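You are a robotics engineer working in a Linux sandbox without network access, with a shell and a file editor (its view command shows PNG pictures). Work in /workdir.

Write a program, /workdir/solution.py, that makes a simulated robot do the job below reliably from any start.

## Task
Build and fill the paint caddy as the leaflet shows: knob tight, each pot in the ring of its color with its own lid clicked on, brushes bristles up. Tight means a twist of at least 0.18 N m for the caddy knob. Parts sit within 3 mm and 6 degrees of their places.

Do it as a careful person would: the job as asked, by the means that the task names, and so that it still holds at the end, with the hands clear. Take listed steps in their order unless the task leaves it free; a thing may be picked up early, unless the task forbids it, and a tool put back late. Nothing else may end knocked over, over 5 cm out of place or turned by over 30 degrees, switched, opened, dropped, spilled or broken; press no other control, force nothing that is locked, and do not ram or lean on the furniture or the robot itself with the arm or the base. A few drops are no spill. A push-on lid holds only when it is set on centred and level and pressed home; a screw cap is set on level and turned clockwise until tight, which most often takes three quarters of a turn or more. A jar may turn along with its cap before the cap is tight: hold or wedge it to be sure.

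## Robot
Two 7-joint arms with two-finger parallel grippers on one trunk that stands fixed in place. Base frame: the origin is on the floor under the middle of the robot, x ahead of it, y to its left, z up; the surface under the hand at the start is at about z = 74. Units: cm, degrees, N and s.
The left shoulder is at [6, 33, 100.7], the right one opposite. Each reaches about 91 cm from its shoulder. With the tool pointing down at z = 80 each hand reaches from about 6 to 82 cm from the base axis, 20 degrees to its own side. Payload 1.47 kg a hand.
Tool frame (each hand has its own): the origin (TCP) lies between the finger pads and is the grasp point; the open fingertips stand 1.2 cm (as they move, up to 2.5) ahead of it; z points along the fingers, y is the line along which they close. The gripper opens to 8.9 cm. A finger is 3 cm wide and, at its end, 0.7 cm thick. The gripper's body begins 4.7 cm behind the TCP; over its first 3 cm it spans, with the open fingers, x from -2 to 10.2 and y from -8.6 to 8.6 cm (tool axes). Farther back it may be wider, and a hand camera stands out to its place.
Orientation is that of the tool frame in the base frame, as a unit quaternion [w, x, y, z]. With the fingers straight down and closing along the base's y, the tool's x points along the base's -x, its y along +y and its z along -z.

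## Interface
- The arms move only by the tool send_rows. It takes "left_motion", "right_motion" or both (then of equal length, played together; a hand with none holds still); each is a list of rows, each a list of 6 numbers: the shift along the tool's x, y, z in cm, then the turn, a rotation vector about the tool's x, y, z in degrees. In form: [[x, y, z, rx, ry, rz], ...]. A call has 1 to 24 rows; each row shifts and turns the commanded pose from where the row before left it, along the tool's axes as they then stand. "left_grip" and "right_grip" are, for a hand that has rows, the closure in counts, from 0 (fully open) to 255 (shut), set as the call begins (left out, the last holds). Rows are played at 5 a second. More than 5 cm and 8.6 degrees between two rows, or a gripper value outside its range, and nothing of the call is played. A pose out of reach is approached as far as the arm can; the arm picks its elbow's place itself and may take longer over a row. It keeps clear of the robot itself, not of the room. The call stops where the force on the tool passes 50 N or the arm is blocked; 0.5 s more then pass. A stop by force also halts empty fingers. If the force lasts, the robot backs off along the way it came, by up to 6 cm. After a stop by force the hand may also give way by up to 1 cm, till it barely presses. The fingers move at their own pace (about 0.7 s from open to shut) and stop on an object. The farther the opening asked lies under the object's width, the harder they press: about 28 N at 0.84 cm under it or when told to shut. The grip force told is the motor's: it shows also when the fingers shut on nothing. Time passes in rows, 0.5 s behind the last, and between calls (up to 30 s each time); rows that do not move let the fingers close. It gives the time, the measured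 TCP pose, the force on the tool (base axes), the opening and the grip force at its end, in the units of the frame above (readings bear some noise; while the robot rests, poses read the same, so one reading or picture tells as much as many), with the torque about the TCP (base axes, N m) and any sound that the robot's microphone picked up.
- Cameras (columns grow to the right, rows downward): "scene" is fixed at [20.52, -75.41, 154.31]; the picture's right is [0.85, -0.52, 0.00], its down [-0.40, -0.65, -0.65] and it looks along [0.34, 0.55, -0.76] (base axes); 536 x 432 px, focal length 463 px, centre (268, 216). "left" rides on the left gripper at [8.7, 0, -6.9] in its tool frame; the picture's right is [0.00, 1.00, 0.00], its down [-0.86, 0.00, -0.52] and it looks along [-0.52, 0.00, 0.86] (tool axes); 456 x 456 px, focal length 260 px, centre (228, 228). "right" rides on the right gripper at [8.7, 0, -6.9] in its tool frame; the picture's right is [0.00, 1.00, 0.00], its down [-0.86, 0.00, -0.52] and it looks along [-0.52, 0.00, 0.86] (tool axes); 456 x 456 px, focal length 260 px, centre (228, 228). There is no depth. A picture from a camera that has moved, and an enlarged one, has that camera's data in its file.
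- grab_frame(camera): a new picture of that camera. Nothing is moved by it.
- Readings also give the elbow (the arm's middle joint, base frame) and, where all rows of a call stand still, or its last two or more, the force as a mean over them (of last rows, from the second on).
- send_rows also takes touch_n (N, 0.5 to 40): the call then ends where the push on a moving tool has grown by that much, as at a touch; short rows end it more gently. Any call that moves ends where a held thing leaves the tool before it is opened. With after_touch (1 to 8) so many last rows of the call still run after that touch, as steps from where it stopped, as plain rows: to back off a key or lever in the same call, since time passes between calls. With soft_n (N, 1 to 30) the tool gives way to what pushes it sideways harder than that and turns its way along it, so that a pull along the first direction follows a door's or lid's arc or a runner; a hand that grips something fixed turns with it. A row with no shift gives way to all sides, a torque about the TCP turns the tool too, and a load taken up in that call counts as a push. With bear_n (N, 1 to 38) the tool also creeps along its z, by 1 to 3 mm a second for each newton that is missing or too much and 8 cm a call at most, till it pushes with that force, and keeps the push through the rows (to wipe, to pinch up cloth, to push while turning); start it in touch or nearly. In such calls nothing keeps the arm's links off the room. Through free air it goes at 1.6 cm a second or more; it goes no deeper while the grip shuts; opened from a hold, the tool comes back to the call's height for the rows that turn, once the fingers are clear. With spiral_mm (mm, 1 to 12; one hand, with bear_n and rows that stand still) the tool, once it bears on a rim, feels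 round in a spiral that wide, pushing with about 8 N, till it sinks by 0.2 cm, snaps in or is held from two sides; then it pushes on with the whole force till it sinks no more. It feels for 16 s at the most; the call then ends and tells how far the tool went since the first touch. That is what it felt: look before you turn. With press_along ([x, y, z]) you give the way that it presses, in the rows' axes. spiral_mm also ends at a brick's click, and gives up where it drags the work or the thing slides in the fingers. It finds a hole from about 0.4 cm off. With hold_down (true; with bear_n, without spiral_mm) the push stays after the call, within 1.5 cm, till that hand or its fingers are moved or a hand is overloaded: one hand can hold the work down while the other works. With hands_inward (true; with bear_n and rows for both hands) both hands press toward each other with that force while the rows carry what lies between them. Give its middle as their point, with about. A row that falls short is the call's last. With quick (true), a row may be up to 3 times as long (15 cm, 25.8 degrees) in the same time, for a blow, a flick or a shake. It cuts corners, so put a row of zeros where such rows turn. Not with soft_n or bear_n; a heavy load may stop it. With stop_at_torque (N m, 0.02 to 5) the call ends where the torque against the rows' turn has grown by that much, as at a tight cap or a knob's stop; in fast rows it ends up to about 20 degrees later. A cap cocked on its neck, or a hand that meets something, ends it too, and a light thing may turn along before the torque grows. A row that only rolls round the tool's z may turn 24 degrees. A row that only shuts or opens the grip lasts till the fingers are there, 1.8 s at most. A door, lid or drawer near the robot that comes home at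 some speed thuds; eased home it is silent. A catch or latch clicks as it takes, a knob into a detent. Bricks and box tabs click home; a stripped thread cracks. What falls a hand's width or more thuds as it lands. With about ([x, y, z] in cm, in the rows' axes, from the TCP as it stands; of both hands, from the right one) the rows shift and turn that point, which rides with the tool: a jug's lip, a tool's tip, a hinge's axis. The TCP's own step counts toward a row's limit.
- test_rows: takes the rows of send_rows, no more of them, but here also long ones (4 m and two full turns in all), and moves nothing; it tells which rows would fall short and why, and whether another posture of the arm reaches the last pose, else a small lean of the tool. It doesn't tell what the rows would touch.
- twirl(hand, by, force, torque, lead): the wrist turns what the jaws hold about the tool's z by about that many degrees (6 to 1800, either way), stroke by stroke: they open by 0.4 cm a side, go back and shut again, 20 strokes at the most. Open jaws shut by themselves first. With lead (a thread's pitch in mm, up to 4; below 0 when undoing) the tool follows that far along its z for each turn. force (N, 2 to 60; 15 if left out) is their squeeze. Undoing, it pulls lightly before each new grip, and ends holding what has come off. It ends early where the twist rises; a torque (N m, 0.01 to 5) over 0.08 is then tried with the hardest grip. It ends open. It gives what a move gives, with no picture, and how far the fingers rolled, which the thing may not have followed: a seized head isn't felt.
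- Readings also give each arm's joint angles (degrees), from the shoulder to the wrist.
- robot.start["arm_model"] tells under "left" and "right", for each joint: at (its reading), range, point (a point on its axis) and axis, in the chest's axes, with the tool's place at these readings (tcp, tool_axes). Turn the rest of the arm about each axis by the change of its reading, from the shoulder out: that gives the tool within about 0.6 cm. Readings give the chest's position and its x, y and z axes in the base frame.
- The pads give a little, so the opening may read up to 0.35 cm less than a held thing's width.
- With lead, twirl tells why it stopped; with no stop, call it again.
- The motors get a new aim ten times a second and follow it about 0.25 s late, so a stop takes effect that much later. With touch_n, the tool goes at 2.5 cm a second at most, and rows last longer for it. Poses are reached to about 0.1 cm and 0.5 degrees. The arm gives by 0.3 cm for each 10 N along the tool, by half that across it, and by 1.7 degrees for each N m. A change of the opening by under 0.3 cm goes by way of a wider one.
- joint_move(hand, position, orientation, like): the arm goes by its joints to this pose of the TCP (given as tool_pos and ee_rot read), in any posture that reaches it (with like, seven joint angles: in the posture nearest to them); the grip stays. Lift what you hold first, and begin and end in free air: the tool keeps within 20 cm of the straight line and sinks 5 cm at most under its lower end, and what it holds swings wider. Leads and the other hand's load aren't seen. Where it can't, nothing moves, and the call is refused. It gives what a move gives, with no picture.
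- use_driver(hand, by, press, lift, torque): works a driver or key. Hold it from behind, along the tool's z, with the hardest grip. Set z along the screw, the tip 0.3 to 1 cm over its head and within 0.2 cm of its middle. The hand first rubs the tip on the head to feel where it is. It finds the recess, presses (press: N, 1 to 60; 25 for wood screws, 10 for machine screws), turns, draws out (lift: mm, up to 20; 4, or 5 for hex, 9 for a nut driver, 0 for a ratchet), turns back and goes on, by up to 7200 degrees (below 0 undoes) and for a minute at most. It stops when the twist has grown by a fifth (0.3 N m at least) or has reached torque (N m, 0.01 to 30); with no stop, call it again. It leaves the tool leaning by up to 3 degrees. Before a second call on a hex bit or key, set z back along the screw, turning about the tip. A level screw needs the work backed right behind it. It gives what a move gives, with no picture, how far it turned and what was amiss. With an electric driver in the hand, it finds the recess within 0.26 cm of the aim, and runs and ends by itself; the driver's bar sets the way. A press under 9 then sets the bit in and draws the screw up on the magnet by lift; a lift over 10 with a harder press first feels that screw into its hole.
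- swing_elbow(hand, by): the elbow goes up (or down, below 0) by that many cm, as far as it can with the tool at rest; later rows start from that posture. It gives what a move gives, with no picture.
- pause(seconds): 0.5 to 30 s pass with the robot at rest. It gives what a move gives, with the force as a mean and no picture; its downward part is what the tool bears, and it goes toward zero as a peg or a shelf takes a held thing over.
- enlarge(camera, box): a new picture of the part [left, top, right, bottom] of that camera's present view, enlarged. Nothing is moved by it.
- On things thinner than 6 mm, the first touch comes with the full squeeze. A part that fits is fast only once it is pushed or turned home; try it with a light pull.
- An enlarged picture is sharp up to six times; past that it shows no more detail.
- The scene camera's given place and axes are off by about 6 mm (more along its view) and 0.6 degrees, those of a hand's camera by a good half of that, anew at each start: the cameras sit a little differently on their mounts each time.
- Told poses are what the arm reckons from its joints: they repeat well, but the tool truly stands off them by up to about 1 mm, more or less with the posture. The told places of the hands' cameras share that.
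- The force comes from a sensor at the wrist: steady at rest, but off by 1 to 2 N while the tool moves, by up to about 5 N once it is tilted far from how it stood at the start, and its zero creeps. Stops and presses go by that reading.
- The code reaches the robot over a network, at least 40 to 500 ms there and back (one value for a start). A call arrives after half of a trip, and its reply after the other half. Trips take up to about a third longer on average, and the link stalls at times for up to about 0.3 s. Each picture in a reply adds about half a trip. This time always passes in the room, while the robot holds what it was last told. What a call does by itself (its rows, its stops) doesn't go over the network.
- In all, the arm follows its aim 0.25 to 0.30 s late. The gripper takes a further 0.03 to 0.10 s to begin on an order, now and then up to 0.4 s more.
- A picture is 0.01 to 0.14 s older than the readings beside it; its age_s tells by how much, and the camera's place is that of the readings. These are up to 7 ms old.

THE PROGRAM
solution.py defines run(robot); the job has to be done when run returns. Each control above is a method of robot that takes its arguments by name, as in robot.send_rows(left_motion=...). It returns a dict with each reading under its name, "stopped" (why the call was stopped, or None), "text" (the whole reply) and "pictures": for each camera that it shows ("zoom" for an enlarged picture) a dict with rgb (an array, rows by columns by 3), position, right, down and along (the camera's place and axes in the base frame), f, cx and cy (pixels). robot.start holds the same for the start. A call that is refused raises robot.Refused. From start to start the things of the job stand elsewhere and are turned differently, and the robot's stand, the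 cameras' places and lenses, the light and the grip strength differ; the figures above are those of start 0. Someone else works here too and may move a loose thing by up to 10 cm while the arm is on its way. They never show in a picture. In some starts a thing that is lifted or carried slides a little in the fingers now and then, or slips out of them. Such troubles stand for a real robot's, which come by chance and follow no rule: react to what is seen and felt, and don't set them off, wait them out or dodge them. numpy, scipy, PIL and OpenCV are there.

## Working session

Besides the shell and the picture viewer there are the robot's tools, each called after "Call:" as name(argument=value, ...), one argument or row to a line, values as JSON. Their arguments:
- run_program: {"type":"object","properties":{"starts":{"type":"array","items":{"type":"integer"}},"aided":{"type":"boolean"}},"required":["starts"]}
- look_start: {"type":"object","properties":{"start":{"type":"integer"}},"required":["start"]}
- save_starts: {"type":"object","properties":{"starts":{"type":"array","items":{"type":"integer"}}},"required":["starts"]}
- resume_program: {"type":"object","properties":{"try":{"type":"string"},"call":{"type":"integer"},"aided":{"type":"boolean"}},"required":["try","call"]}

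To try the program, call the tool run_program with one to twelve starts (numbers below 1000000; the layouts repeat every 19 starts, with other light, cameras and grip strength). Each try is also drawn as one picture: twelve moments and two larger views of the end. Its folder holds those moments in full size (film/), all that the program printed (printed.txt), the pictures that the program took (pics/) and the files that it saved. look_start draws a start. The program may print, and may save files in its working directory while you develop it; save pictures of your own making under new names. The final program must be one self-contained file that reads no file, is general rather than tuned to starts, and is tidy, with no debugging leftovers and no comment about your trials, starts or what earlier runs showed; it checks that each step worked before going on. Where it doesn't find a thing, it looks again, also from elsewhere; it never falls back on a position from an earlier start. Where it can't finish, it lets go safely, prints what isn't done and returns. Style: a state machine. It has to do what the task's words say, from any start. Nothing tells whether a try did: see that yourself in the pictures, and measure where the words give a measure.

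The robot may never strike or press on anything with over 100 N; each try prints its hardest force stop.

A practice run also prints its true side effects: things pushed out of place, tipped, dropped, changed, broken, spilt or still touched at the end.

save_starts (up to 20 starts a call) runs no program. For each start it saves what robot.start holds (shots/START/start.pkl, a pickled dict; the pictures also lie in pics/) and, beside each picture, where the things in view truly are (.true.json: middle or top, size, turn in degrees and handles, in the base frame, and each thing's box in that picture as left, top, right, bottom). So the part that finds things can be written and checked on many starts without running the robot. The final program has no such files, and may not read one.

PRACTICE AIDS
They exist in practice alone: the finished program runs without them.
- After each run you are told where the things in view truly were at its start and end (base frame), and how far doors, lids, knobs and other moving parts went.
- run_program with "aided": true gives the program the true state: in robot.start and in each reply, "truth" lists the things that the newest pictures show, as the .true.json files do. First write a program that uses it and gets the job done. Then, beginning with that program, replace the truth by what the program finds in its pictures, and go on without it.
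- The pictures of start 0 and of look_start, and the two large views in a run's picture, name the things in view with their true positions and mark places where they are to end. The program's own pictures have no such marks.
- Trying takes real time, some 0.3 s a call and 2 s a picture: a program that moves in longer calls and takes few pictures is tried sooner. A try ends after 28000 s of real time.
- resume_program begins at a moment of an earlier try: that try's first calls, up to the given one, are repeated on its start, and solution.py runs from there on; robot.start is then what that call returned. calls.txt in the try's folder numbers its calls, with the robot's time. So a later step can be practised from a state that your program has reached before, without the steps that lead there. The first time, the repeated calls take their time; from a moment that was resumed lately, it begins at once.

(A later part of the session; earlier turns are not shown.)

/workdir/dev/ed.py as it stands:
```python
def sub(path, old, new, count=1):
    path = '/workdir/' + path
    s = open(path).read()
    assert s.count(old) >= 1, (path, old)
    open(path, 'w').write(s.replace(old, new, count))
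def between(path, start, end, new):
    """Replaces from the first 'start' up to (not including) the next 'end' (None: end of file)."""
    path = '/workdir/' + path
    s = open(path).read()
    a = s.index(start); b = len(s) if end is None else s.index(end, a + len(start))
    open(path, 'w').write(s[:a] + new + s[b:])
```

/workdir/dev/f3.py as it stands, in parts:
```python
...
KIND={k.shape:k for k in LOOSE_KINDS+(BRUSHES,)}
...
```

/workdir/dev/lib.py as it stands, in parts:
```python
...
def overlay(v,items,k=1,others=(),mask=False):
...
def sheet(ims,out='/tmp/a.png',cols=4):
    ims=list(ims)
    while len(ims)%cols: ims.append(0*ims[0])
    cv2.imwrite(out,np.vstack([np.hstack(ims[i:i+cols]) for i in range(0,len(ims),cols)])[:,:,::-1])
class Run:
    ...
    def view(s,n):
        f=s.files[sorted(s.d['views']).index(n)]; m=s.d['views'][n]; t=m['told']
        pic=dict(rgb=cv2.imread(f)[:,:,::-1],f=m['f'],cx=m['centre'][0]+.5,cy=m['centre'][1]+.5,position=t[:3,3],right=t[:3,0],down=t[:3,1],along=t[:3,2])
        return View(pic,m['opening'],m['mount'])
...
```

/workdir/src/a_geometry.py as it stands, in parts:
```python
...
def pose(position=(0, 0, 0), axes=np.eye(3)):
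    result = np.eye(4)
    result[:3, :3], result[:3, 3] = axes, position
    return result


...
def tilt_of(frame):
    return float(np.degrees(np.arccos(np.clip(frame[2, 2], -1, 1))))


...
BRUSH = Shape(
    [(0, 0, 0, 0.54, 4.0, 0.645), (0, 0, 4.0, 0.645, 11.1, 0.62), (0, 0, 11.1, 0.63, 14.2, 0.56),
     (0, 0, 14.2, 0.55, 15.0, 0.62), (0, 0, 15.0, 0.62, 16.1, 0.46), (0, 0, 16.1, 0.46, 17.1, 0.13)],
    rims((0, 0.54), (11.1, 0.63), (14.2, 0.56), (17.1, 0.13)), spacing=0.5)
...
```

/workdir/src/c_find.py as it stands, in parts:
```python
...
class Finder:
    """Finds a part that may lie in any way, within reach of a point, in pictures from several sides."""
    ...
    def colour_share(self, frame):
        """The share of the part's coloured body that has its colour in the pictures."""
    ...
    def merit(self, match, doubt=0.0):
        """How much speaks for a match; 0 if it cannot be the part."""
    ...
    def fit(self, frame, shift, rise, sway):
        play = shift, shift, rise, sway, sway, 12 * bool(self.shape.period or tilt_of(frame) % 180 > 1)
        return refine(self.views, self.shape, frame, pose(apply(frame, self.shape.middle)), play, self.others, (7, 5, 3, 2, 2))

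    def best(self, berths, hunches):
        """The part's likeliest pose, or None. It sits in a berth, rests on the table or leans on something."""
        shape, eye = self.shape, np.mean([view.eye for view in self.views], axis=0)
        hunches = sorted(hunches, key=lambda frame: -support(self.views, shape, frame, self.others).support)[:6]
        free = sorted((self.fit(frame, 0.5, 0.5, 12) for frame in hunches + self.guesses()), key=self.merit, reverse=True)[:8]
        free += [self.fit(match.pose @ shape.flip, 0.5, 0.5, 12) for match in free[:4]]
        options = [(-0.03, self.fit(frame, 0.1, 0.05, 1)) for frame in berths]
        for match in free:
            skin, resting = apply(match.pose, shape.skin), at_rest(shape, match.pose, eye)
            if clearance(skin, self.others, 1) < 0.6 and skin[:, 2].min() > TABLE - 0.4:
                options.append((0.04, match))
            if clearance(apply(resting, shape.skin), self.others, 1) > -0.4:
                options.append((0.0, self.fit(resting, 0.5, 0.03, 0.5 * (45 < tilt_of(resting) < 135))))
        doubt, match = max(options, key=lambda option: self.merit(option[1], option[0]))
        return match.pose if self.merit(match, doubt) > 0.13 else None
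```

```bash
cd /workdir && python3 - <<'E'
exec(open('/workdir/dev/ed.py').read())
sub('src/c_find.py','''self.fit(resting, 0.5, 0.03, 0.5 * (45 < tilt_of(resting) < 135))''','''self.fit(resting, 0.5, 0.05, 3 * (45 < tilt_of(resting) < 135))''')
E
cat > /tmp/t.py <<'E'
exec(open('/workdir/dev/f3.py').read().split("if __name__")[0])
ims=[]
for name,n0 in (('018_start18',186),('018_start25',3097)):
    r=Run(name); f=[f for f in r.d['fallen'] if f['ns'][0]==n0][0]
    shape=globals()[f['shape']]; views=[r.view(n) for n in f['ns']]
    F=Finder(views,KIND[shape],f['colour'],[(globals()[a],b) for a,b in f['others']],f['around'],16)
    H=f['hunches']; B=H[:25*(len(H)//25):25]
    res=F.best(B,H); print(res is not None and (res[:3,3],tilt_of(res)))
    if shape is BRUSH:
        for b in B:
            m=F.fit(b,.1,.05,1); print(b[:3,3],m.pose[:3,3],m.support,m.seen,F.colour_share(m.pose),F.merit(m))
        res=m.pose
    ims+=[overlay(v,[(shape,res)],1,F.others) for v in views]
sheet(ims,cols=3)
E
python3 /tmp/t.py
```

```text
(array([48.35, 19.64, 75.32]), 82.19697859800566)
False
[ 62.8  -13.    75.84] [ 62.87 -12.98  75.84] 0.14134696129573465 0.6569947089947089 0.049070466 0.0
[57.66 -9.19 75.84] [57.69 -9.16 75.85] 0.15687138440061824 0.17868599758363538 0.0 0.0
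[ 58.32 -13.66  75.84] [ 58.22 -13.57  75.85] 0.20948558041774662 0.5136654666134213 0.0 0.0
[ 63.77 -33.01  74.6 ] [ 63.8  -33.01  74.59] 0.26911919419371405 0.7099891202124325 0.0 0.0
```

View /tmp/a.png

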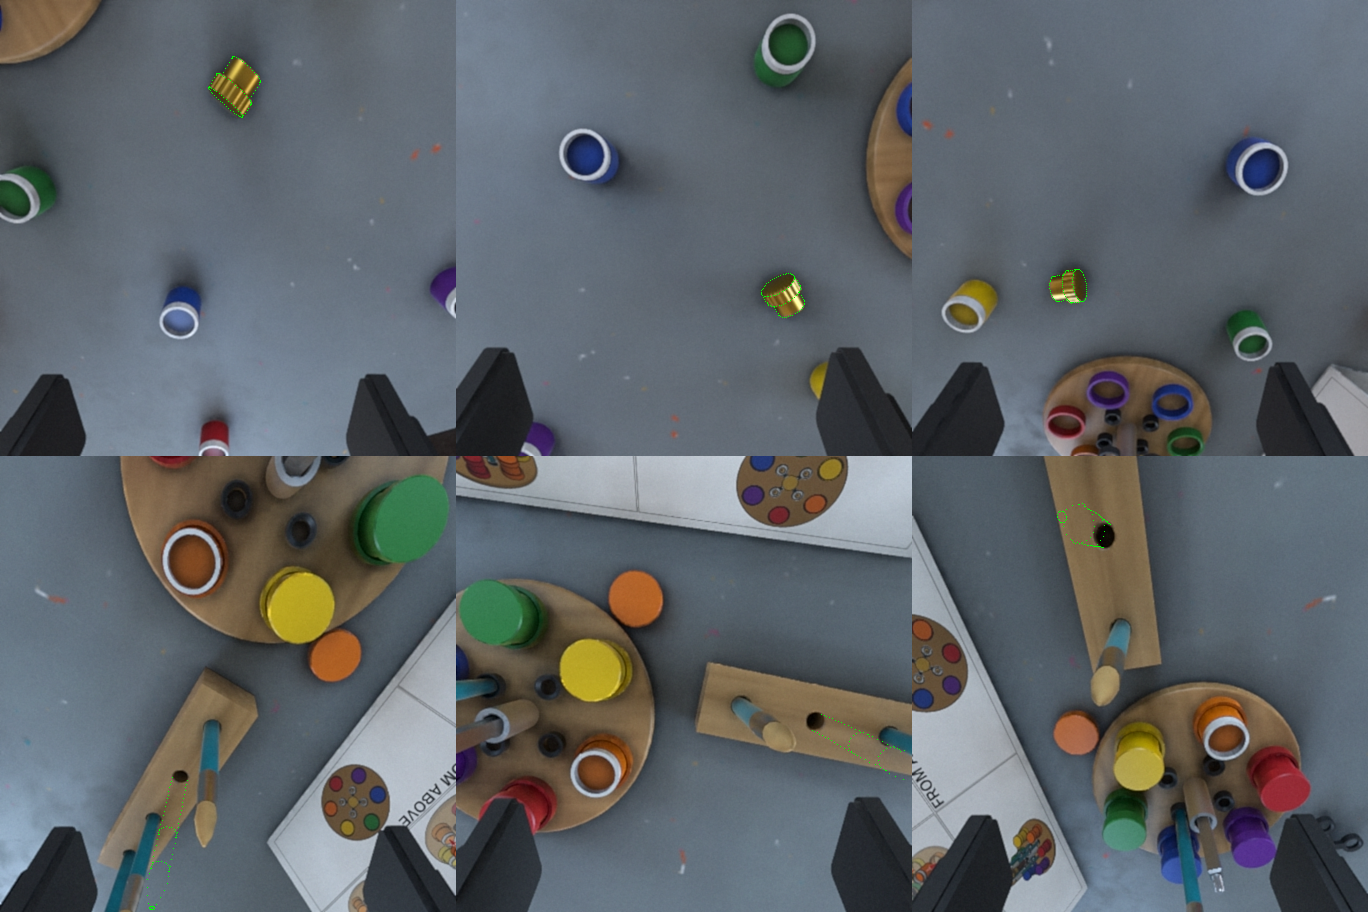

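```bash
cd /workdir; wc -l src/*.py dev/*.py; cat src/a_geometry.py
```

```text
   327 src/a_geometry.py
   225 src/b_vision.py
   376 src/c_find.py
   139 src/d_bench.py
   300 src/e_plan.py
   127 src/f_hand.py
   472 src/g_job.py
    29 dev/b2.py
    62 dev/base.py
    28 dev/e1.py
    44 dev/e2.py
    45 dev/e3.py
    33 dev/e4.py
    15 dev/e5.py
    11 dev/ed.py
    13 dev/f1.py
    10 dev/f2.py
    22 dev/f3.py
    29 dev/h1.py
     8 dev/k1.py
    51 dev/lib.py
    28 dev/m1.py
    50 dev/m2.py
    37 dev/m3.py
    81 dev/meas.py
    14 dev/mont.py
    31 dev/p0.py
    49 dev/p1.py
    14 dev/s1.py
    29 dev/stat.py
    13 dev/t4.py
    22 dev/t7.py
    32 dev/t8.py
     3 dev/v.py
   124 dev/z_debug.py
    54 dev/z_inject.py
     5 dev/z_menu.py
  2952 total
"""Builds and fills the paint caddy with two arms, guided by the hand cameras.

Lengths are in cm and angles in degrees. A pose is a 4 x 4 matrix in the robot's base frame; the
origin of a part is the middle of its underside and its z is its axis.
"""
import colorsys
import itertools
from dataclasses import dataclass, replace
from enum import Enum, auto
from functools import cached_property, lru_cache, partial

import cv2
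import numpy as np
from scipy.ndimage import maximum_filter
from scipy.optimize import least_squares
from scipy.spatial import ConvexHull
from scipy.spatial.transform import Rotation

TABLE = 74.0
X, Y, Z = np.eye(3)


# --------------------------------------------------------------------------------------- poses

def rot(vector):
    """Rotation matrix (or matrices) of a rotation vector in degrees."""
    return Rotation.from_rotvec(np.asarray(vector, float), degrees=True).as_matrix()


def turn_of(matrix):
    return Rotation.from_matrix(matrix[:3, :3]).as_rotvec(degrees=True)


def pose(position=(0, 0, 0), axes=np.eye(3)):
    result = np.eye(4)
    result[:3, :3], result[:3, 3] = axes, position
    return result


def standing(x, y, yaw=0.0, z=TABLE):
    return pose((x, y, z), rot(Z * yaw))


def inverse(frame):
    return pose(-frame[:3, 3] @ frame[:3, :3], frame[:3, :3].T)


def apply(frame, points):
    return np.asarray(points, float) @ frame[:3, :3].T + frame[:3, 3]


def shifted(frame, shift):
    return pose(frame[:3, 3] + shift, frame[:3, :3])


def wrap(angle, period=360.0):
    return (angle + period / 2) % period - period / 2


def bearing(vector):
    return float(np.degrees(np.arctan2(vector[1], vector[0])))


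def heading(angle):
    return np.array([np.cos(np.radians(angle)), np.sin(np.radians(angle)), 0.0])


def yaw_of(frame):
    return bearing(frame[:3, 0])


def tilt_of(frame):
    return float(np.degrees(np.arccos(np.clip(frame[2, 2], -1, 1))))


def apart(a, b):
    """Level distance between two poses."""
    return float(np.linalg.norm(a[:2, 3] - b[:2, 3]))


def angle_between(a, b):
    return float(np.linalg.norm(turn_of(inverse(a) @ b)))


def attitude(yaw, lean=0.0):
    """Tool axes: fingers down, camera towards yaw, fingers swung towards the camera's side by lean."""
    return rot(Z * yaw) @ rot(-Y * lean) @ np.diag([1.0, -1.0, -1.0])


def spread(low, high, step):
    """Evenly spaced values that cover low to high, at most step apart."""
    return np.linspace(low, high, int(np.ceil((high - low) / step - 1e-9)) + 1)


# -------------------------------------------------------------------------------------- shapes

class Shape:
    """What a thing fills and which edges it shows, in its own frame.

    solids: upright cones (x, y, foot z, foot radius, top z, top radius).
    circles: level edges (x, y, z, radius). lines: straight edges (start, end).
    face: height of the circles by which the thing is spotted from above.
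    period: the least turn about its axis that leaves it as it was, 0 for a round thing.
    reversible: whether it is the same upside down. sides: the solids whose flanks show, if not all.
    """

    def __init__(self, solids=(), circles=(), lines=(), face=None, period=0, reversible=False, spacing=0.3, sides=None):
        self.solids = np.array(solids, float).reshape(-1, 6)
        self.sides = self.solids if sides is None else np.array(sides, float).reshape(-1, 6)
        self.face, self.period, self.reversible, self.spacing = face, period, reversible, spacing
        points, tangents = [np.zeros((0, 3))], [np.zeros((0, 3))]
        for x, y, z, radius in circles:
            count = int(np.clip(2 * np.pi * radius / spacing, 20, 120))
            out = np.array([heading(a) for a in np.arange(count) * 360 / count])
            points.append((x, y, z) + radius * out)
            tangents.append(np.cross(Z, out))
        for start, end in np.array(lines, float).reshape(-1, 2, 3):
            points.append(self.along(start, end))
            tangents.append(np.tile((end - start) / np.linalg.norm(end - start), (len(points[-1]), 1)))
        self.points, self.tangents = np.vstack(points), np.vstack(tangents)
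        self.height = max(self.solids[:, 4].max(initial=0), face or 0)
        self.radius = (np.hypot(*self.solids[:, :2].T) + self.solids[:, [3, 5]].max(1)).max(initial=0)
        self.middle, self.size = Z * self.height / 2, np.hypot(self.radius, self.height / 2)

    def along(self, start, end):
        count = max(2, int(np.linalg.norm(end - start) / self.spacing))
        return start + np.outer((np.arange(count) + 0.5) / count, end - start)

    def outline(self, eye):
        """Points and tangents of the edges and flanks that show from eye."""
        points, tangents = [self.points], [self.tangents]
        for x, y, z0, r0, z1, r1 in self.sides:
            towards = eye[:2] - (x, y)
            distance = np.linalg.norm(towards)
            if distance > 1.5 * max(r0, r1):
                swing = np.degrees(np.arccos(max(r0, r1) / distance))
                for side in (heading(bearing(towards) + swing), heading(bearing(towards) - swing)):
                    start, end = (x, y, z0) + r0 * side, (x, y, z1) + r1 * side
                    points.append(self.along(start, end))
                    tangents.append(np.tile((end - start) / np.linalg.norm(end - start), (len(points[-1]), 1)))
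        points, tangents = np.vstack(points), np.vstack(tangents)
        shown = ~self.hides(points, eye, -0.04)
        return points[shown], tangents[shown]

    def hides(self, points, eye, grown):
        """Which points lie behind the solids, grown by so much, as seen from eye."""
        x, y, z0, r0, z1, r1 = self.solids.T
        ray = eye - points
        rise = np.where(abs(ray[:, 2:]) < 1e-6, 1e-6, ray[:, 2:])
        ends = (z0 - grown - points[:, 2:]) / rise, (z1 + grown - points[:, 2:]) / rise
        first, last = np.maximum(np.minimum(*ends), 0), np.minimum(np.maximum(*ends), 1)
        dx, dy = points[:, :1] - x, points[:, 1:2] - y
        nearest = -(dx * ray[:, :1] + dy * ray[:, 1:2]) / (ray[:, :1] ** 2 + ray[:, 1:2] ** 2 + 1e-9)
        t = np.clip(nearest, first, last)
        gap = np.hypot(dx + t * ray[:, :1], dy + t * ray[:, 1:2])
        return ((first < last) & (gap < np.minimum(r0, r1) + grown)).any(1)

    def distance(self, points):
        """How far each point keeps from the solids, which are taken down to the table."""
        x, y, _, r0, top, r1 = self.solids.T
        aside = np.hypot(points[:, :1] - x, points[:, 1:2] - y) - np.maximum(r0, r1)
        above = points[:, 2:] - top
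        return np.where((aside > 0) & (above > 0), np.hypot(aside, above), np.maximum(aside, above)).min(1)

    @cached_property
    def skin(self):
        """Points all over the solids."""
        rings = [(x, y, z, max(r0, r1)) for x, y, z0, r0, z1, r1 in self.solids for z in spread(z0, z1, 1.0)]
        rings += [(x, y, z, r0 / 2) for x, y, z0, r0, z1, _ in self.solids if r0 > 1.2 for z in (z0, z1)]
        return np.array([(x, y, z) + radius * heading(a) for x, y, z, radius in rings for a in range(0, 360, 30)])

    @cached_property
    def symmetries(self):
        """The turns that leave it as it was."""
        spins = [standing(0, 0, yaw, 0) for yaw in np.arange(0, 360, self.period or 7.5)]
        return spins + [self.flip @ spin for spin in spins if self.reversible]

    @property
    def flip(self):
        """The turn that stands it on its head."""
        return pose(Z * self.height, rot(Y * 180))


class Block(Shape):
    """A convex thing that stands on the table, given by its corners and the edges that it shows."""

    def __init__(self, corners, lines, **traits):
        super().__init__(lines=lines, **traits)
        corners = np.array(corners, float)
        planes = np.unique(ConvexHull(corners).equations.round(6), axis=0)
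        self.planes = planes[planes[:, 2] > -0.99]
        self.height, self.radius = corners[:, 2].max(), np.hypot(*corners[:, :2].T).max()

    def gaps(self, points):
        return points @ self.planes[:, :3].T + self.planes[:, 3]

    def distance(self, points):
        return self.gaps(points).max(1)

    def hides(self, points, eye, grown):
        rates = (eye - points) @ self.planes[:, :3].T + 1e-9
        crossings = (grown - self.gaps(points)) / rates
        return np.where(rates < 0, crossings, 0).max(1).clip(0) < np.where(rates > 0, crossings, 1).min(1).clip(max=1)


def rod(z0, z1, radius, x=0.0, y=0.0):
    return x, y, z0, radius, z1, radius


def rims(*pairs, x=0.0, y=0.0):
    return [(x, y, z, radius) for z, radius in pairs]


def corners_of(half_x, half_y, z):
    return [(x * half_x, y * half_y, z) for x, y in ((1, 1), (-1, 1), (-1, -1), (1, -1))]


def rectangle(half_x, half_y, z):
    corners = corners_of(half_x, half_y, z)
    return list(zip(corners, corners[1:] + corners[:1]))


def tube(radius, height):
    edges = rims(*[pair for z, inward in ((0, 0.08), (height, -0.08)) for pair in ((z, radius), (z, 0.84), (z + inward, 0.755))])
    return Shape([rod(0.06, height - 0.06, radius)], edges, face=height, reversible=True)


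HUES = {"red": 355, "orange": 24, "yellow": 51, "green": 130, "blue": 221, "purple": 273}
RINGS = {colour: 7.3 * heading(-90 + 60 * k)[:2] for k, colour in enumerate(HUES)}
SOCKETS = [3.2 * heading(45 + 90 * k)[:2] for k in range(4)]
DECK, RING_TOP, SOCKET_TOP, POST_TOP, STUD_TOP = 1.8, 3.0, 2.8, 12.6, 14.0
RACK_FLOOR, RACK_TOP, RACK_HOLES = 0.6, 4.5, (-8.25, -2.75, 2.75, 8.25)

BASE = Shape(
    [rod(0, 1.63, 10.2), rod(DECK, POST_TOP, 0.65), rod(POST_TOP, STUD_TOP, 0.3)]
    + [rod(DECK, RING_TOP, 2.25, x, y) for x, y in RINGS.values()]
    + [rod(DECK, SOCKET_TOP, 0.98, x, y) for x, y in SOCKETS],
    rims((1.63, 10.2))
    + [c for x, y in RINGS.values() for c in rims((DECK, 2.25), (RING_TOP, 2.25), x=x, y=y)]
    + [c for x, y in SOCKETS for c in rims((DECK, 0.98), (SOCKET_TOP, 0.98), x=x, y=y)],
    face=1.63, period=360, spacing=0.4, sides=())
HOLDER = Shape(
    [rod(0, 1.8, 1.3)] + [rod(0, 0.6, 1.12, x, y) for x, y in SOCKETS],
    [c for x, y in SOCKETS for c in rims((0, 1.12), (0.7, 1.12), (0.58, 0.72), x=x, y=y)],
    rectangle(1.15, 1.15, 1.8) + rectangle(0.6, 0.6, 1.8), face=0.7, period=90, sides=())
SPACER = tube(1.16, 5.2)
GRIP = tube(1.36, 4.0)
KNOB = Shape([rod(0, 1.4, 1.2), rod(1.4, 2.4, 1.5)], rims((0, 1.2), (1.4, 1.5), (2.4, 1.5)), face=2.4, spacing=0.2)
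POT = Shape([rod(0, 3.0, 1.8), rod(3.0, 3.8, 1.72)], rims((0.13, 1.8), (3.03, 1.72), (3.8, 1.72), (3.8, 1.47)), face=3.8)
LID = Shape([rod(0, 1.05, 2.05)], rims((0, 2.05), (0, 1.76), (1.05, 2.05)), face=1.05, spacing=0.25)
BRUSH = Shape(
    [(0, 0, 0, 0.54, 4.0, 0.645), (0, 0, 4.0, 0.645, 11.1, 0.62), (0, 0, 11.1, 0.63, 14.2, 0.56),
     (0, 0, 14.2, 0.55, 15.0, 0.62), (0, 0, 15.0, 0.62, 16.1, 0.46), (0, 0, 16.1, 0.46, 17.1, 0.13)],
    rims((0, 0.54), (11.1, 0.63), (14.2, 0.56), (17.1, 0.13)), spacing=0.5)
RACK = Block(corners_of(11.2, 2.25, 0) + corners_of(11.2, 2.25, RACK_TOP),
             rectangle(11.2, 2.25, 0) + rectangle(11.2, 2.25, RACK_TOP), face=RACK_TOP, period=180, spacing=0.4)
LEAFLET = Block([(x, y, z) for x, z in ((0, 0), (15.5, 27), (20.5, 27), (20.5, 0)) for y in (-21, 21)],
                [((0, -21, 0), (0, 21, 0))] + [((0, y, 0), (10.9, y, 19)) for y in (-21, 21)], spacing=1.5)


def gaps_to(points, shape, frame):
    """How far each point keeps from a thing and from the room under it."""
    if frame[2, 2] > 0.99:
        return shape.distance(apply(inverse(frame), points))
    return Shape([rod(0, z, 0.15, x, y) for x, y, z in apply(frame, shape.skin)]).distance(points)


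def clearance(points, obstacles, enough):
    """How far the points keep from the obstacles, up to enough."""
    least = enough
    for shape, frame in obstacles:
        sine, cosine = np.hypot(*frame[:2, 2]), max(frame[2, 2], 0)
        near = points[points[:, 2] < frame[2, 3] + cosine * shape.height + sine * shape.radius + least]
        near = near[np.hypot(*(near[:, :2] - frame[:2, 3]).T) < shape.radius + sine * shape.height + least]
        if len(near):
            least = min(least, gaps_to(near, shape, frame).min())
    return least


# ------------------------------------------------------------------------------------- gripper

FULL_OPENING = 8.89
PALM = 10                       # the blocks before this one are the fingers
CAMERA = pose((8.7, 0, -6.9), rot(-Y * 31.2) @ rot(Z * 90))


def fingertip(opening):
    """How far the fingertips stand ahead of the tool's origin."""
    return np.sqrt(5.5 ** 2 - (opening / 2 - 0.9) ** 2) - 3.0


def gripper_blocks(opening):
    """The hand as convex blocks, each given by the corners of its two end faces (tool axes)."""
    half, tip = opening / 2, fingertip(opening)

    def level(x0, x1, y0, y1, z):
        return [(x0, y0, z), (x1, y0, z), (x1, y1, z), (x0, y1, z)]

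    def span(x, y0, y1, z):
        return level(-x, x, half + y0, half + y1, tip + z)

    finger = np.array([(span(1.5, 0, 0.7, 0), span(1.5, 0, 0.7, -0.8)),
                       (span(1.5, 0, 1.3, -0.8), span(1.5, 0, 1.3, -3.9)),
                       (span(1.4, 0.3, 1.7, -3.9), span(1.4, 0.3, 3.5, -5.5)),
                       (span(1.4, 0.3, 3.5, -5.5), span(0.9, 0.3, 5.05, -6.7)),
                       (span(0.7, 2.0, 5.05, -6.7), span(0.7, 2.0, 4.6, -9.0))])
    body = np.array([(level(-2.4, 2.4, -5, 5, -4.7), level(-3.7, 3.7, -5, 5, -15.5)),
                     (level(-4.2, 4.2, -5.2, 5.2, -15.5), level(-4.8, 4.8, -5.2, 5.2, -24.7)),
                     (level(-5.5, -3, -1.7, 1.7, -8.1), level(-5.5, -3, -1.7, 1.7, -12)),
                     (level(3.2, 4.2, -0.6, 0.6, -11.4), level(8, 9, -0.6, 0.6, -8.4)),
                     (level(7.5, 11.3, -1.4, 1.4, -6.5), level(7.5, 11.3, -1.4, 1.4, -10.2))])
    return np.concatenate([finger, finger * (1, -1, 1), body])


@lru_cache(maxsize=None)
def gripper_skin(opening):
    """Points all over the hand, closer together near the fingertips."""
    points = []
    for front, back in gripper_blocks(opening):
        step = 0.7 if front[0, 2] > -4.5 else 1.2 if front[0, 2] > -15 else 2.5
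        for t in spread(0, 1, step / np.linalg.norm(front - back, axis=1).max()):
            a, b, _, d = front + t * (back - front)
            for u, v in itertools.product(spread(0, 1, step / np.linalg.norm(b - a)),
                                          spread(0, 1, step / np.linalg.norm(d - a))):
                if t == 0 or u in (0, 1) or v in (0, 1):
                    points.append(a + u * (b - a) + v * (d - a))
    return np.array(points)
```

```bash
cd /workdir; cat src/b_vision.py
```

```text
# ------------------------------------------------------------------------------------ pictures

def lookup(image, pixels):
    """The image's values at these pixels (an array of any shape that ends in column, row)."""
    flat = pixels.reshape(-1, 2).astype(np.float32)
    padded = np.zeros((-(-len(flat) // 1024) * 1024, 2), np.float32)
    padded[:len(flat)] = flat
    values = cv2.remap(image, padded.reshape(-1, 1024, 2), None, cv2.INTER_LINEAR)
    return values.reshape(len(padded), -1)[:len(flat)].reshape(pixels.shape[:-1] + image.shape[2:])


def edge_field(image, floor):
    """Edge directions as doubled-angle vectors, whose length tends to 1 for edges well over floor."""
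    gx, gy = (cv2.Sobel(image, cv2.CV_32F, *order, scale=1 / 8) for order in ((1, 0), (0, 1)))
    vectors = np.dstack([(gx * gx - gy * gy).sum(2), (2 * gx * gy).sum(2)])
    strength = np.linalg.norm(vectors, axis=2, keepdims=True)
    return vectors / (strength + np.float32(floor ** 2))


def doubled(normals):
    return np.stack([normals[..., 0] ** 2 - normals[..., 1] ** 2, 2 * normals[..., 0] * normals[..., 1]], -1)


@dataclass
class Tint:
    hue: float
    saturation: float
    value: float

    @classmethod
    def of(cls, rgb):
        hue, saturation, value = colorsys.rgb_to_hsv(*(np.asarray(rgb, float) / 255))
        return cls(hue * 360, saturation, value)

    def near(self, hue, within, least_saturation):
        return abs(wrap(self.hue - hue)) < within and self.saturation > least_saturation

    @property
    def paint(self):
        """The name of the paint that this is, or None."""
        name = min(HUES, key=lambda colour: abs(wrap(self.hue - HUES[colour])))
        return name if self.near(HUES[name], 38 if name == "green" else 22, 0.42 if name == "blue" else 0.3) else None


class View:
    """A picture from a hand's camera, with the camera's model."""

    def __init__(self, picture, opening, mount_error):
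        self.rgb = np.ascontiguousarray(picture["rgb"][..., :3], np.uint8)
        self.f, self.centre = picture["f"], np.array([picture["cx"], picture["cy"]]) - 0.5
        axes = Rotation.from_matrix(np.array([picture[k] for k in ("right", "down", "along")]).T).as_matrix()
        self.told = pose(picture["position"], axes)
        self.tool = self.told @ inverse(CAMERA)
        self.opening = opening
        self.soft = cv2.GaussianBlur(np.sqrt(self.rgb.astype(np.float32) / 255), (0, 0), 1.0)
        grain = np.median(np.linalg.norm(np.diff(self.soft, axis=1), axis=2))
        self.floor = float(np.clip(3 * grain, 0.007, 0.014))
        self.edges = edge_field(self.soft, self.floor)
        self.remount(mount_error)

    def remount(self, error):
        """Takes the camera to sit off its told place by error (shift and turn in its own axes)."""
        self.camera = self.told @ pose(error[:3], rot(error[3:]))
        self.eye = self.camera[:3, 3]
        inside = np.zeros(self.rgb.shape[:2], np.float32)
        inside[2:-2, 2:-2] = 1
        self.inside = self.without(inside, [gripper_blocks(self.opening)[PALM]])
        self.free = self.without(self.inside, gripper_blocks(self.opening)[:PALM])

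    def without(self, mask, blocks):
        mask = mask.copy()
        for block in blocks:
            corners = block.reshape(-1, 3)
            corners = corners + 0.15 * np.sign(corners - corners.mean(0))
            corners[:, 2] = np.maximum(corners[:, 2], -7.5)
            pixels = np.clip(self.project(apply(self.tool, corners)), -2e4, 2e4).astype(np.int32)
            cv2.fillConvexPoly(mask, cv2.convexHull(pixels), 0)
        return mask

    def project(self, points):
        local = (points - self.eye) @ self.camera[:3, :3]
        return self.centre + self.f * local[..., :2] / np.maximum(local[..., 2:], 0.1)

    def scale(self, point):
        """Pixels to the cm at a point."""
        return self.f / max((point - self.eye) @ self.camera[:3, 2], 1.0)

    def normals(self, points, tangents):
        way = self.project(points + 0.01 * tangents) - self.project(points)
        return way[..., ::-1] * (1, -1) / (np.linalg.norm(way, axis=-1, keepdims=True) + 1e-12)

    def shows(self, points, others=()):
        """Which points are in the picture and hidden neither by others nor by the fingers."""
        pixels, local = self.project(points), apply(inverse(self.tool), points)
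        in_front = (abs(local[:, 1]) < self.opening / 2 + 0.15) | (local[:, 0] > 1.5)
        shown = np.where(in_front, lookup(self.inside, pixels), lookup(self.free, pixels)) > 0.99
        for shape, frame in others:
            back = inverse(frame)
            shown &= ~shape.hides(apply(back, points), apply(back, self.eye), 0.0)
        return shown

    def tint(self, points, others=(), vivid=False):
        """The median colour at those points that show, or of the most vivid third of them."""
        points = points[self.shows(points, others)]
        if len(points) < 3:
            return Tint(np.nan, np.nan, np.nan)
        colours = lookup(self.rgb, self.project(points)).astype(float)
        if vivid:
            colours = colours[np.argsort(colours.min(1) / (colours.max(1) + 20))[:len(colours) // 3]]
        return Tint.of(np.median(colours, axis=0))

    def plan(self, image, height, corner, cell, size):
        """The image as it falls on a level plane: rows run along y and columns along x from corner."""
        axes = self.camera[:3, :3]
        plane = axes.T @ np.column_stack([cell * X, cell * Y, (*corner, height) - self.eye])
        lens = np.array([[self.f, 0, self.centre[0]], [0, self.f, self.centre[1]], [0, 0, 1]])
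        return cv2.warpPerspective(image, lens @ plane, size, flags=cv2.INTER_LINEAR | cv2.WARP_INVERSE_MAP)


@dataclass
class Match:
    """A shape laid over pictures: how well the edges agree, what share of them shows and how many points."""
    pose: np.ndarray
    support: float
    seen: float
    count: int


def edges_of(view, shape, frame, others):
    points, tangents = shape.outline(apply(inverse(frame), view.eye))
    points, tangents = apply(frame, points), tangents @ frame[:3, :3].T
    shown = view.shows(points, others)
    return points[shown], tangents[shown], shown.mean()


def moved(frame, pivot, step):
    """The frame after a step (shift, turn) made in the pivot's axes and about its origin."""
    return pivot @ pose(step[:3], rot(step[3:])) @ inverse(pivot) @ frame


def support(views, shape, frame, others=()):
    agreements, shares = [], []
    for view in views:
        points, tangents, seen = edges_of(view, shape, frame, others)
        shares.append(seen)
        if len(points) >= 8:
            pixels, normals = view.project(points), view.normals(points, tangents)
            near = pixels[:, None] + normals[:, None] * np.array([-0.7, 0, 0.7])[:, None]
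            agreements.extend((lookup(view.edges, near) * doubled(normals)[:, None]).sum(2).max(1))
    return Match(frame, float(np.mean(agreements or [0])), float(np.mean(shares)), len(agreements))


def search(view, shape, frame, pivot, spans, others=(), keep=1):
    """The best poses on a grid of steps within spans (shift, turn) from frame, best first."""
    points, tangents, _ = edges_of(view, shape, frame, others)
    if len(points) < 8:
        return [frame]
    stride = 1 + len(points) // 150
    points, tangents = points[::stride], tangents[::stride]
    pixels, normals = view.project(points), view.normals(points, tangents)
    speeds = [np.sqrt(np.mean((view.project(apply(moved(np.eye(4), pivot, 0.01 * unit), points)) - pixels) ** 2) * 2) / 0.01
              for unit in np.eye(6)]
    pitch = 2.5
    while np.prod([2 * np.ceil(s * v / pitch) + 1 for s, v in zip(spans, speeds)]) > 6000:
        pitch *= 1.15
    ticks = [np.linspace(-s, s, 2 * int(np.ceil(s * v / pitch)) + 1) for s, v in zip(spans, speeds)]
    steps = np.stack(np.meshgrid(*ticks, indexing="ij"), -1).reshape(-1, 6)
    turns = pivot[:3, :3] @ rot(steps[:, 3:])
    places = pivot[:3, 3] + steps[:, :3] @ pivot[:3, :3].T
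    tried = apply(inverse(pivot), points) @ turns.transpose(0, 2, 1) + places[:, None]
    edges = cv2.GaussianBlur(view.edges, (0, 0), 0.4 * pitch)
    scores = np.einsum("kni,ni->k", lookup(edges, view.project(tried)), doubled(normals))
    grid = scores.reshape([len(t) for t in ticks])
    peaks = np.flatnonzero(grid == maximum_filter(grid, 3))
    return [moved(frame, pivot, steps[k]) for k in peaks[np.argsort(-scores[peaks])[:keep]]]


def nearest_edges(view, points, tangents, reach, nudges):
    """For each point: the way in pixels to the nearest edge, how sure that is, and how each nudge moves it."""
    pixels, normals = view.project(points), view.normals(points, tangents)
    offsets = np.arange(-reach - 1, reach + 1.1, 0.5)
    profile = lookup(view.soft, pixels[:, None] + normals[:, None] * offsets[:, None])
    slope, offsets = np.linalg.norm(profile[:, 2:] - profile[:, :-2], axis=2), offsets[2:-2]
    before, at, after = slope[:, :-2], slope[:, 1:-1], slope[:, 2:]
    merit = ((at >= before) & (at > after)) * at / (at + 2 * view.floor) * np.exp(-(offsets / reach) ** 2)
    best = np.arange(len(points)), merit.argmax(1)
    bend = np.minimum(before[best] - 2 * at[best] + after[best], -1e-9)
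    gaps = offsets[best[1]] + 0.25 * (before[best] - after[best]) / bend
    trust = (merit[best] > 0) * at[best] ** 2 / (at[best] ** 2 + view.floor ** 2)
    return gaps, trust, np.column_stack([((view.project(apply(nudge, points)) - pixels) * normals).sum(1) for nudge in nudges])


def refine(views, shape, frame, pivot, play, others=(), reaches=(5, 3, 2, 2)):
    """Draws the shape onto the nearest edges; play is how freely it may shift and turn."""
    play = np.asarray(play, float)
    units = np.diag(play)[play > 0]
    amounts, nudges = np.zeros(len(units)), [moved(np.eye(4), pivot, 0.01 * unit) for unit in units]
    for reach in reaches:
        outlines = [(view, *edges_of(view, shape, moved(frame, pivot, amounts @ units), others)[:2]) for view in views]
        found = [nearest_edges(*outline, reach, nudges) for outline in outlines if len(outline[1]) >= 8]
        if not found:
            break
        gaps, trust, pulls = (np.concatenate(column) for column in zip(*found))
        pulls, change = pulls / 0.01, np.zeros(len(units))
        for _ in range(4):
            weights = trust / (1 + ((gaps - pulls @ change) / (0.3 * reach)) ** 2) / 4
            change = np.linalg.solve(pulls.T @ (pulls * weights[:, None]) + np.eye(len(units)),
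                                     pulls.T @ (gaps * weights) - amounts)
        amounts += change
    return support(views, shape, moved(frame, pivot, amounts @ units), others)


def locate(view, shape, frame, spans, play, pivot=None, others=(), keep=3):
    """Searches round frame, refines the likeliest poses and returns the best match."""
    pivot = pose(frame[:3, 3]) if pivot is None else pivot
    matches = [refine([view], shape, start, start @ inverse(frame) @ pivot, play, others)
               for start in search(view, shape, frame, pivot, spans, others, keep)]
    return max(matches, key=lambda match: match.support)


def likeliest(options):
    """The best match from pairs of a doubt and a match."""
    return max(options, key=lambda option: option[1].support - option[0])[1]
```

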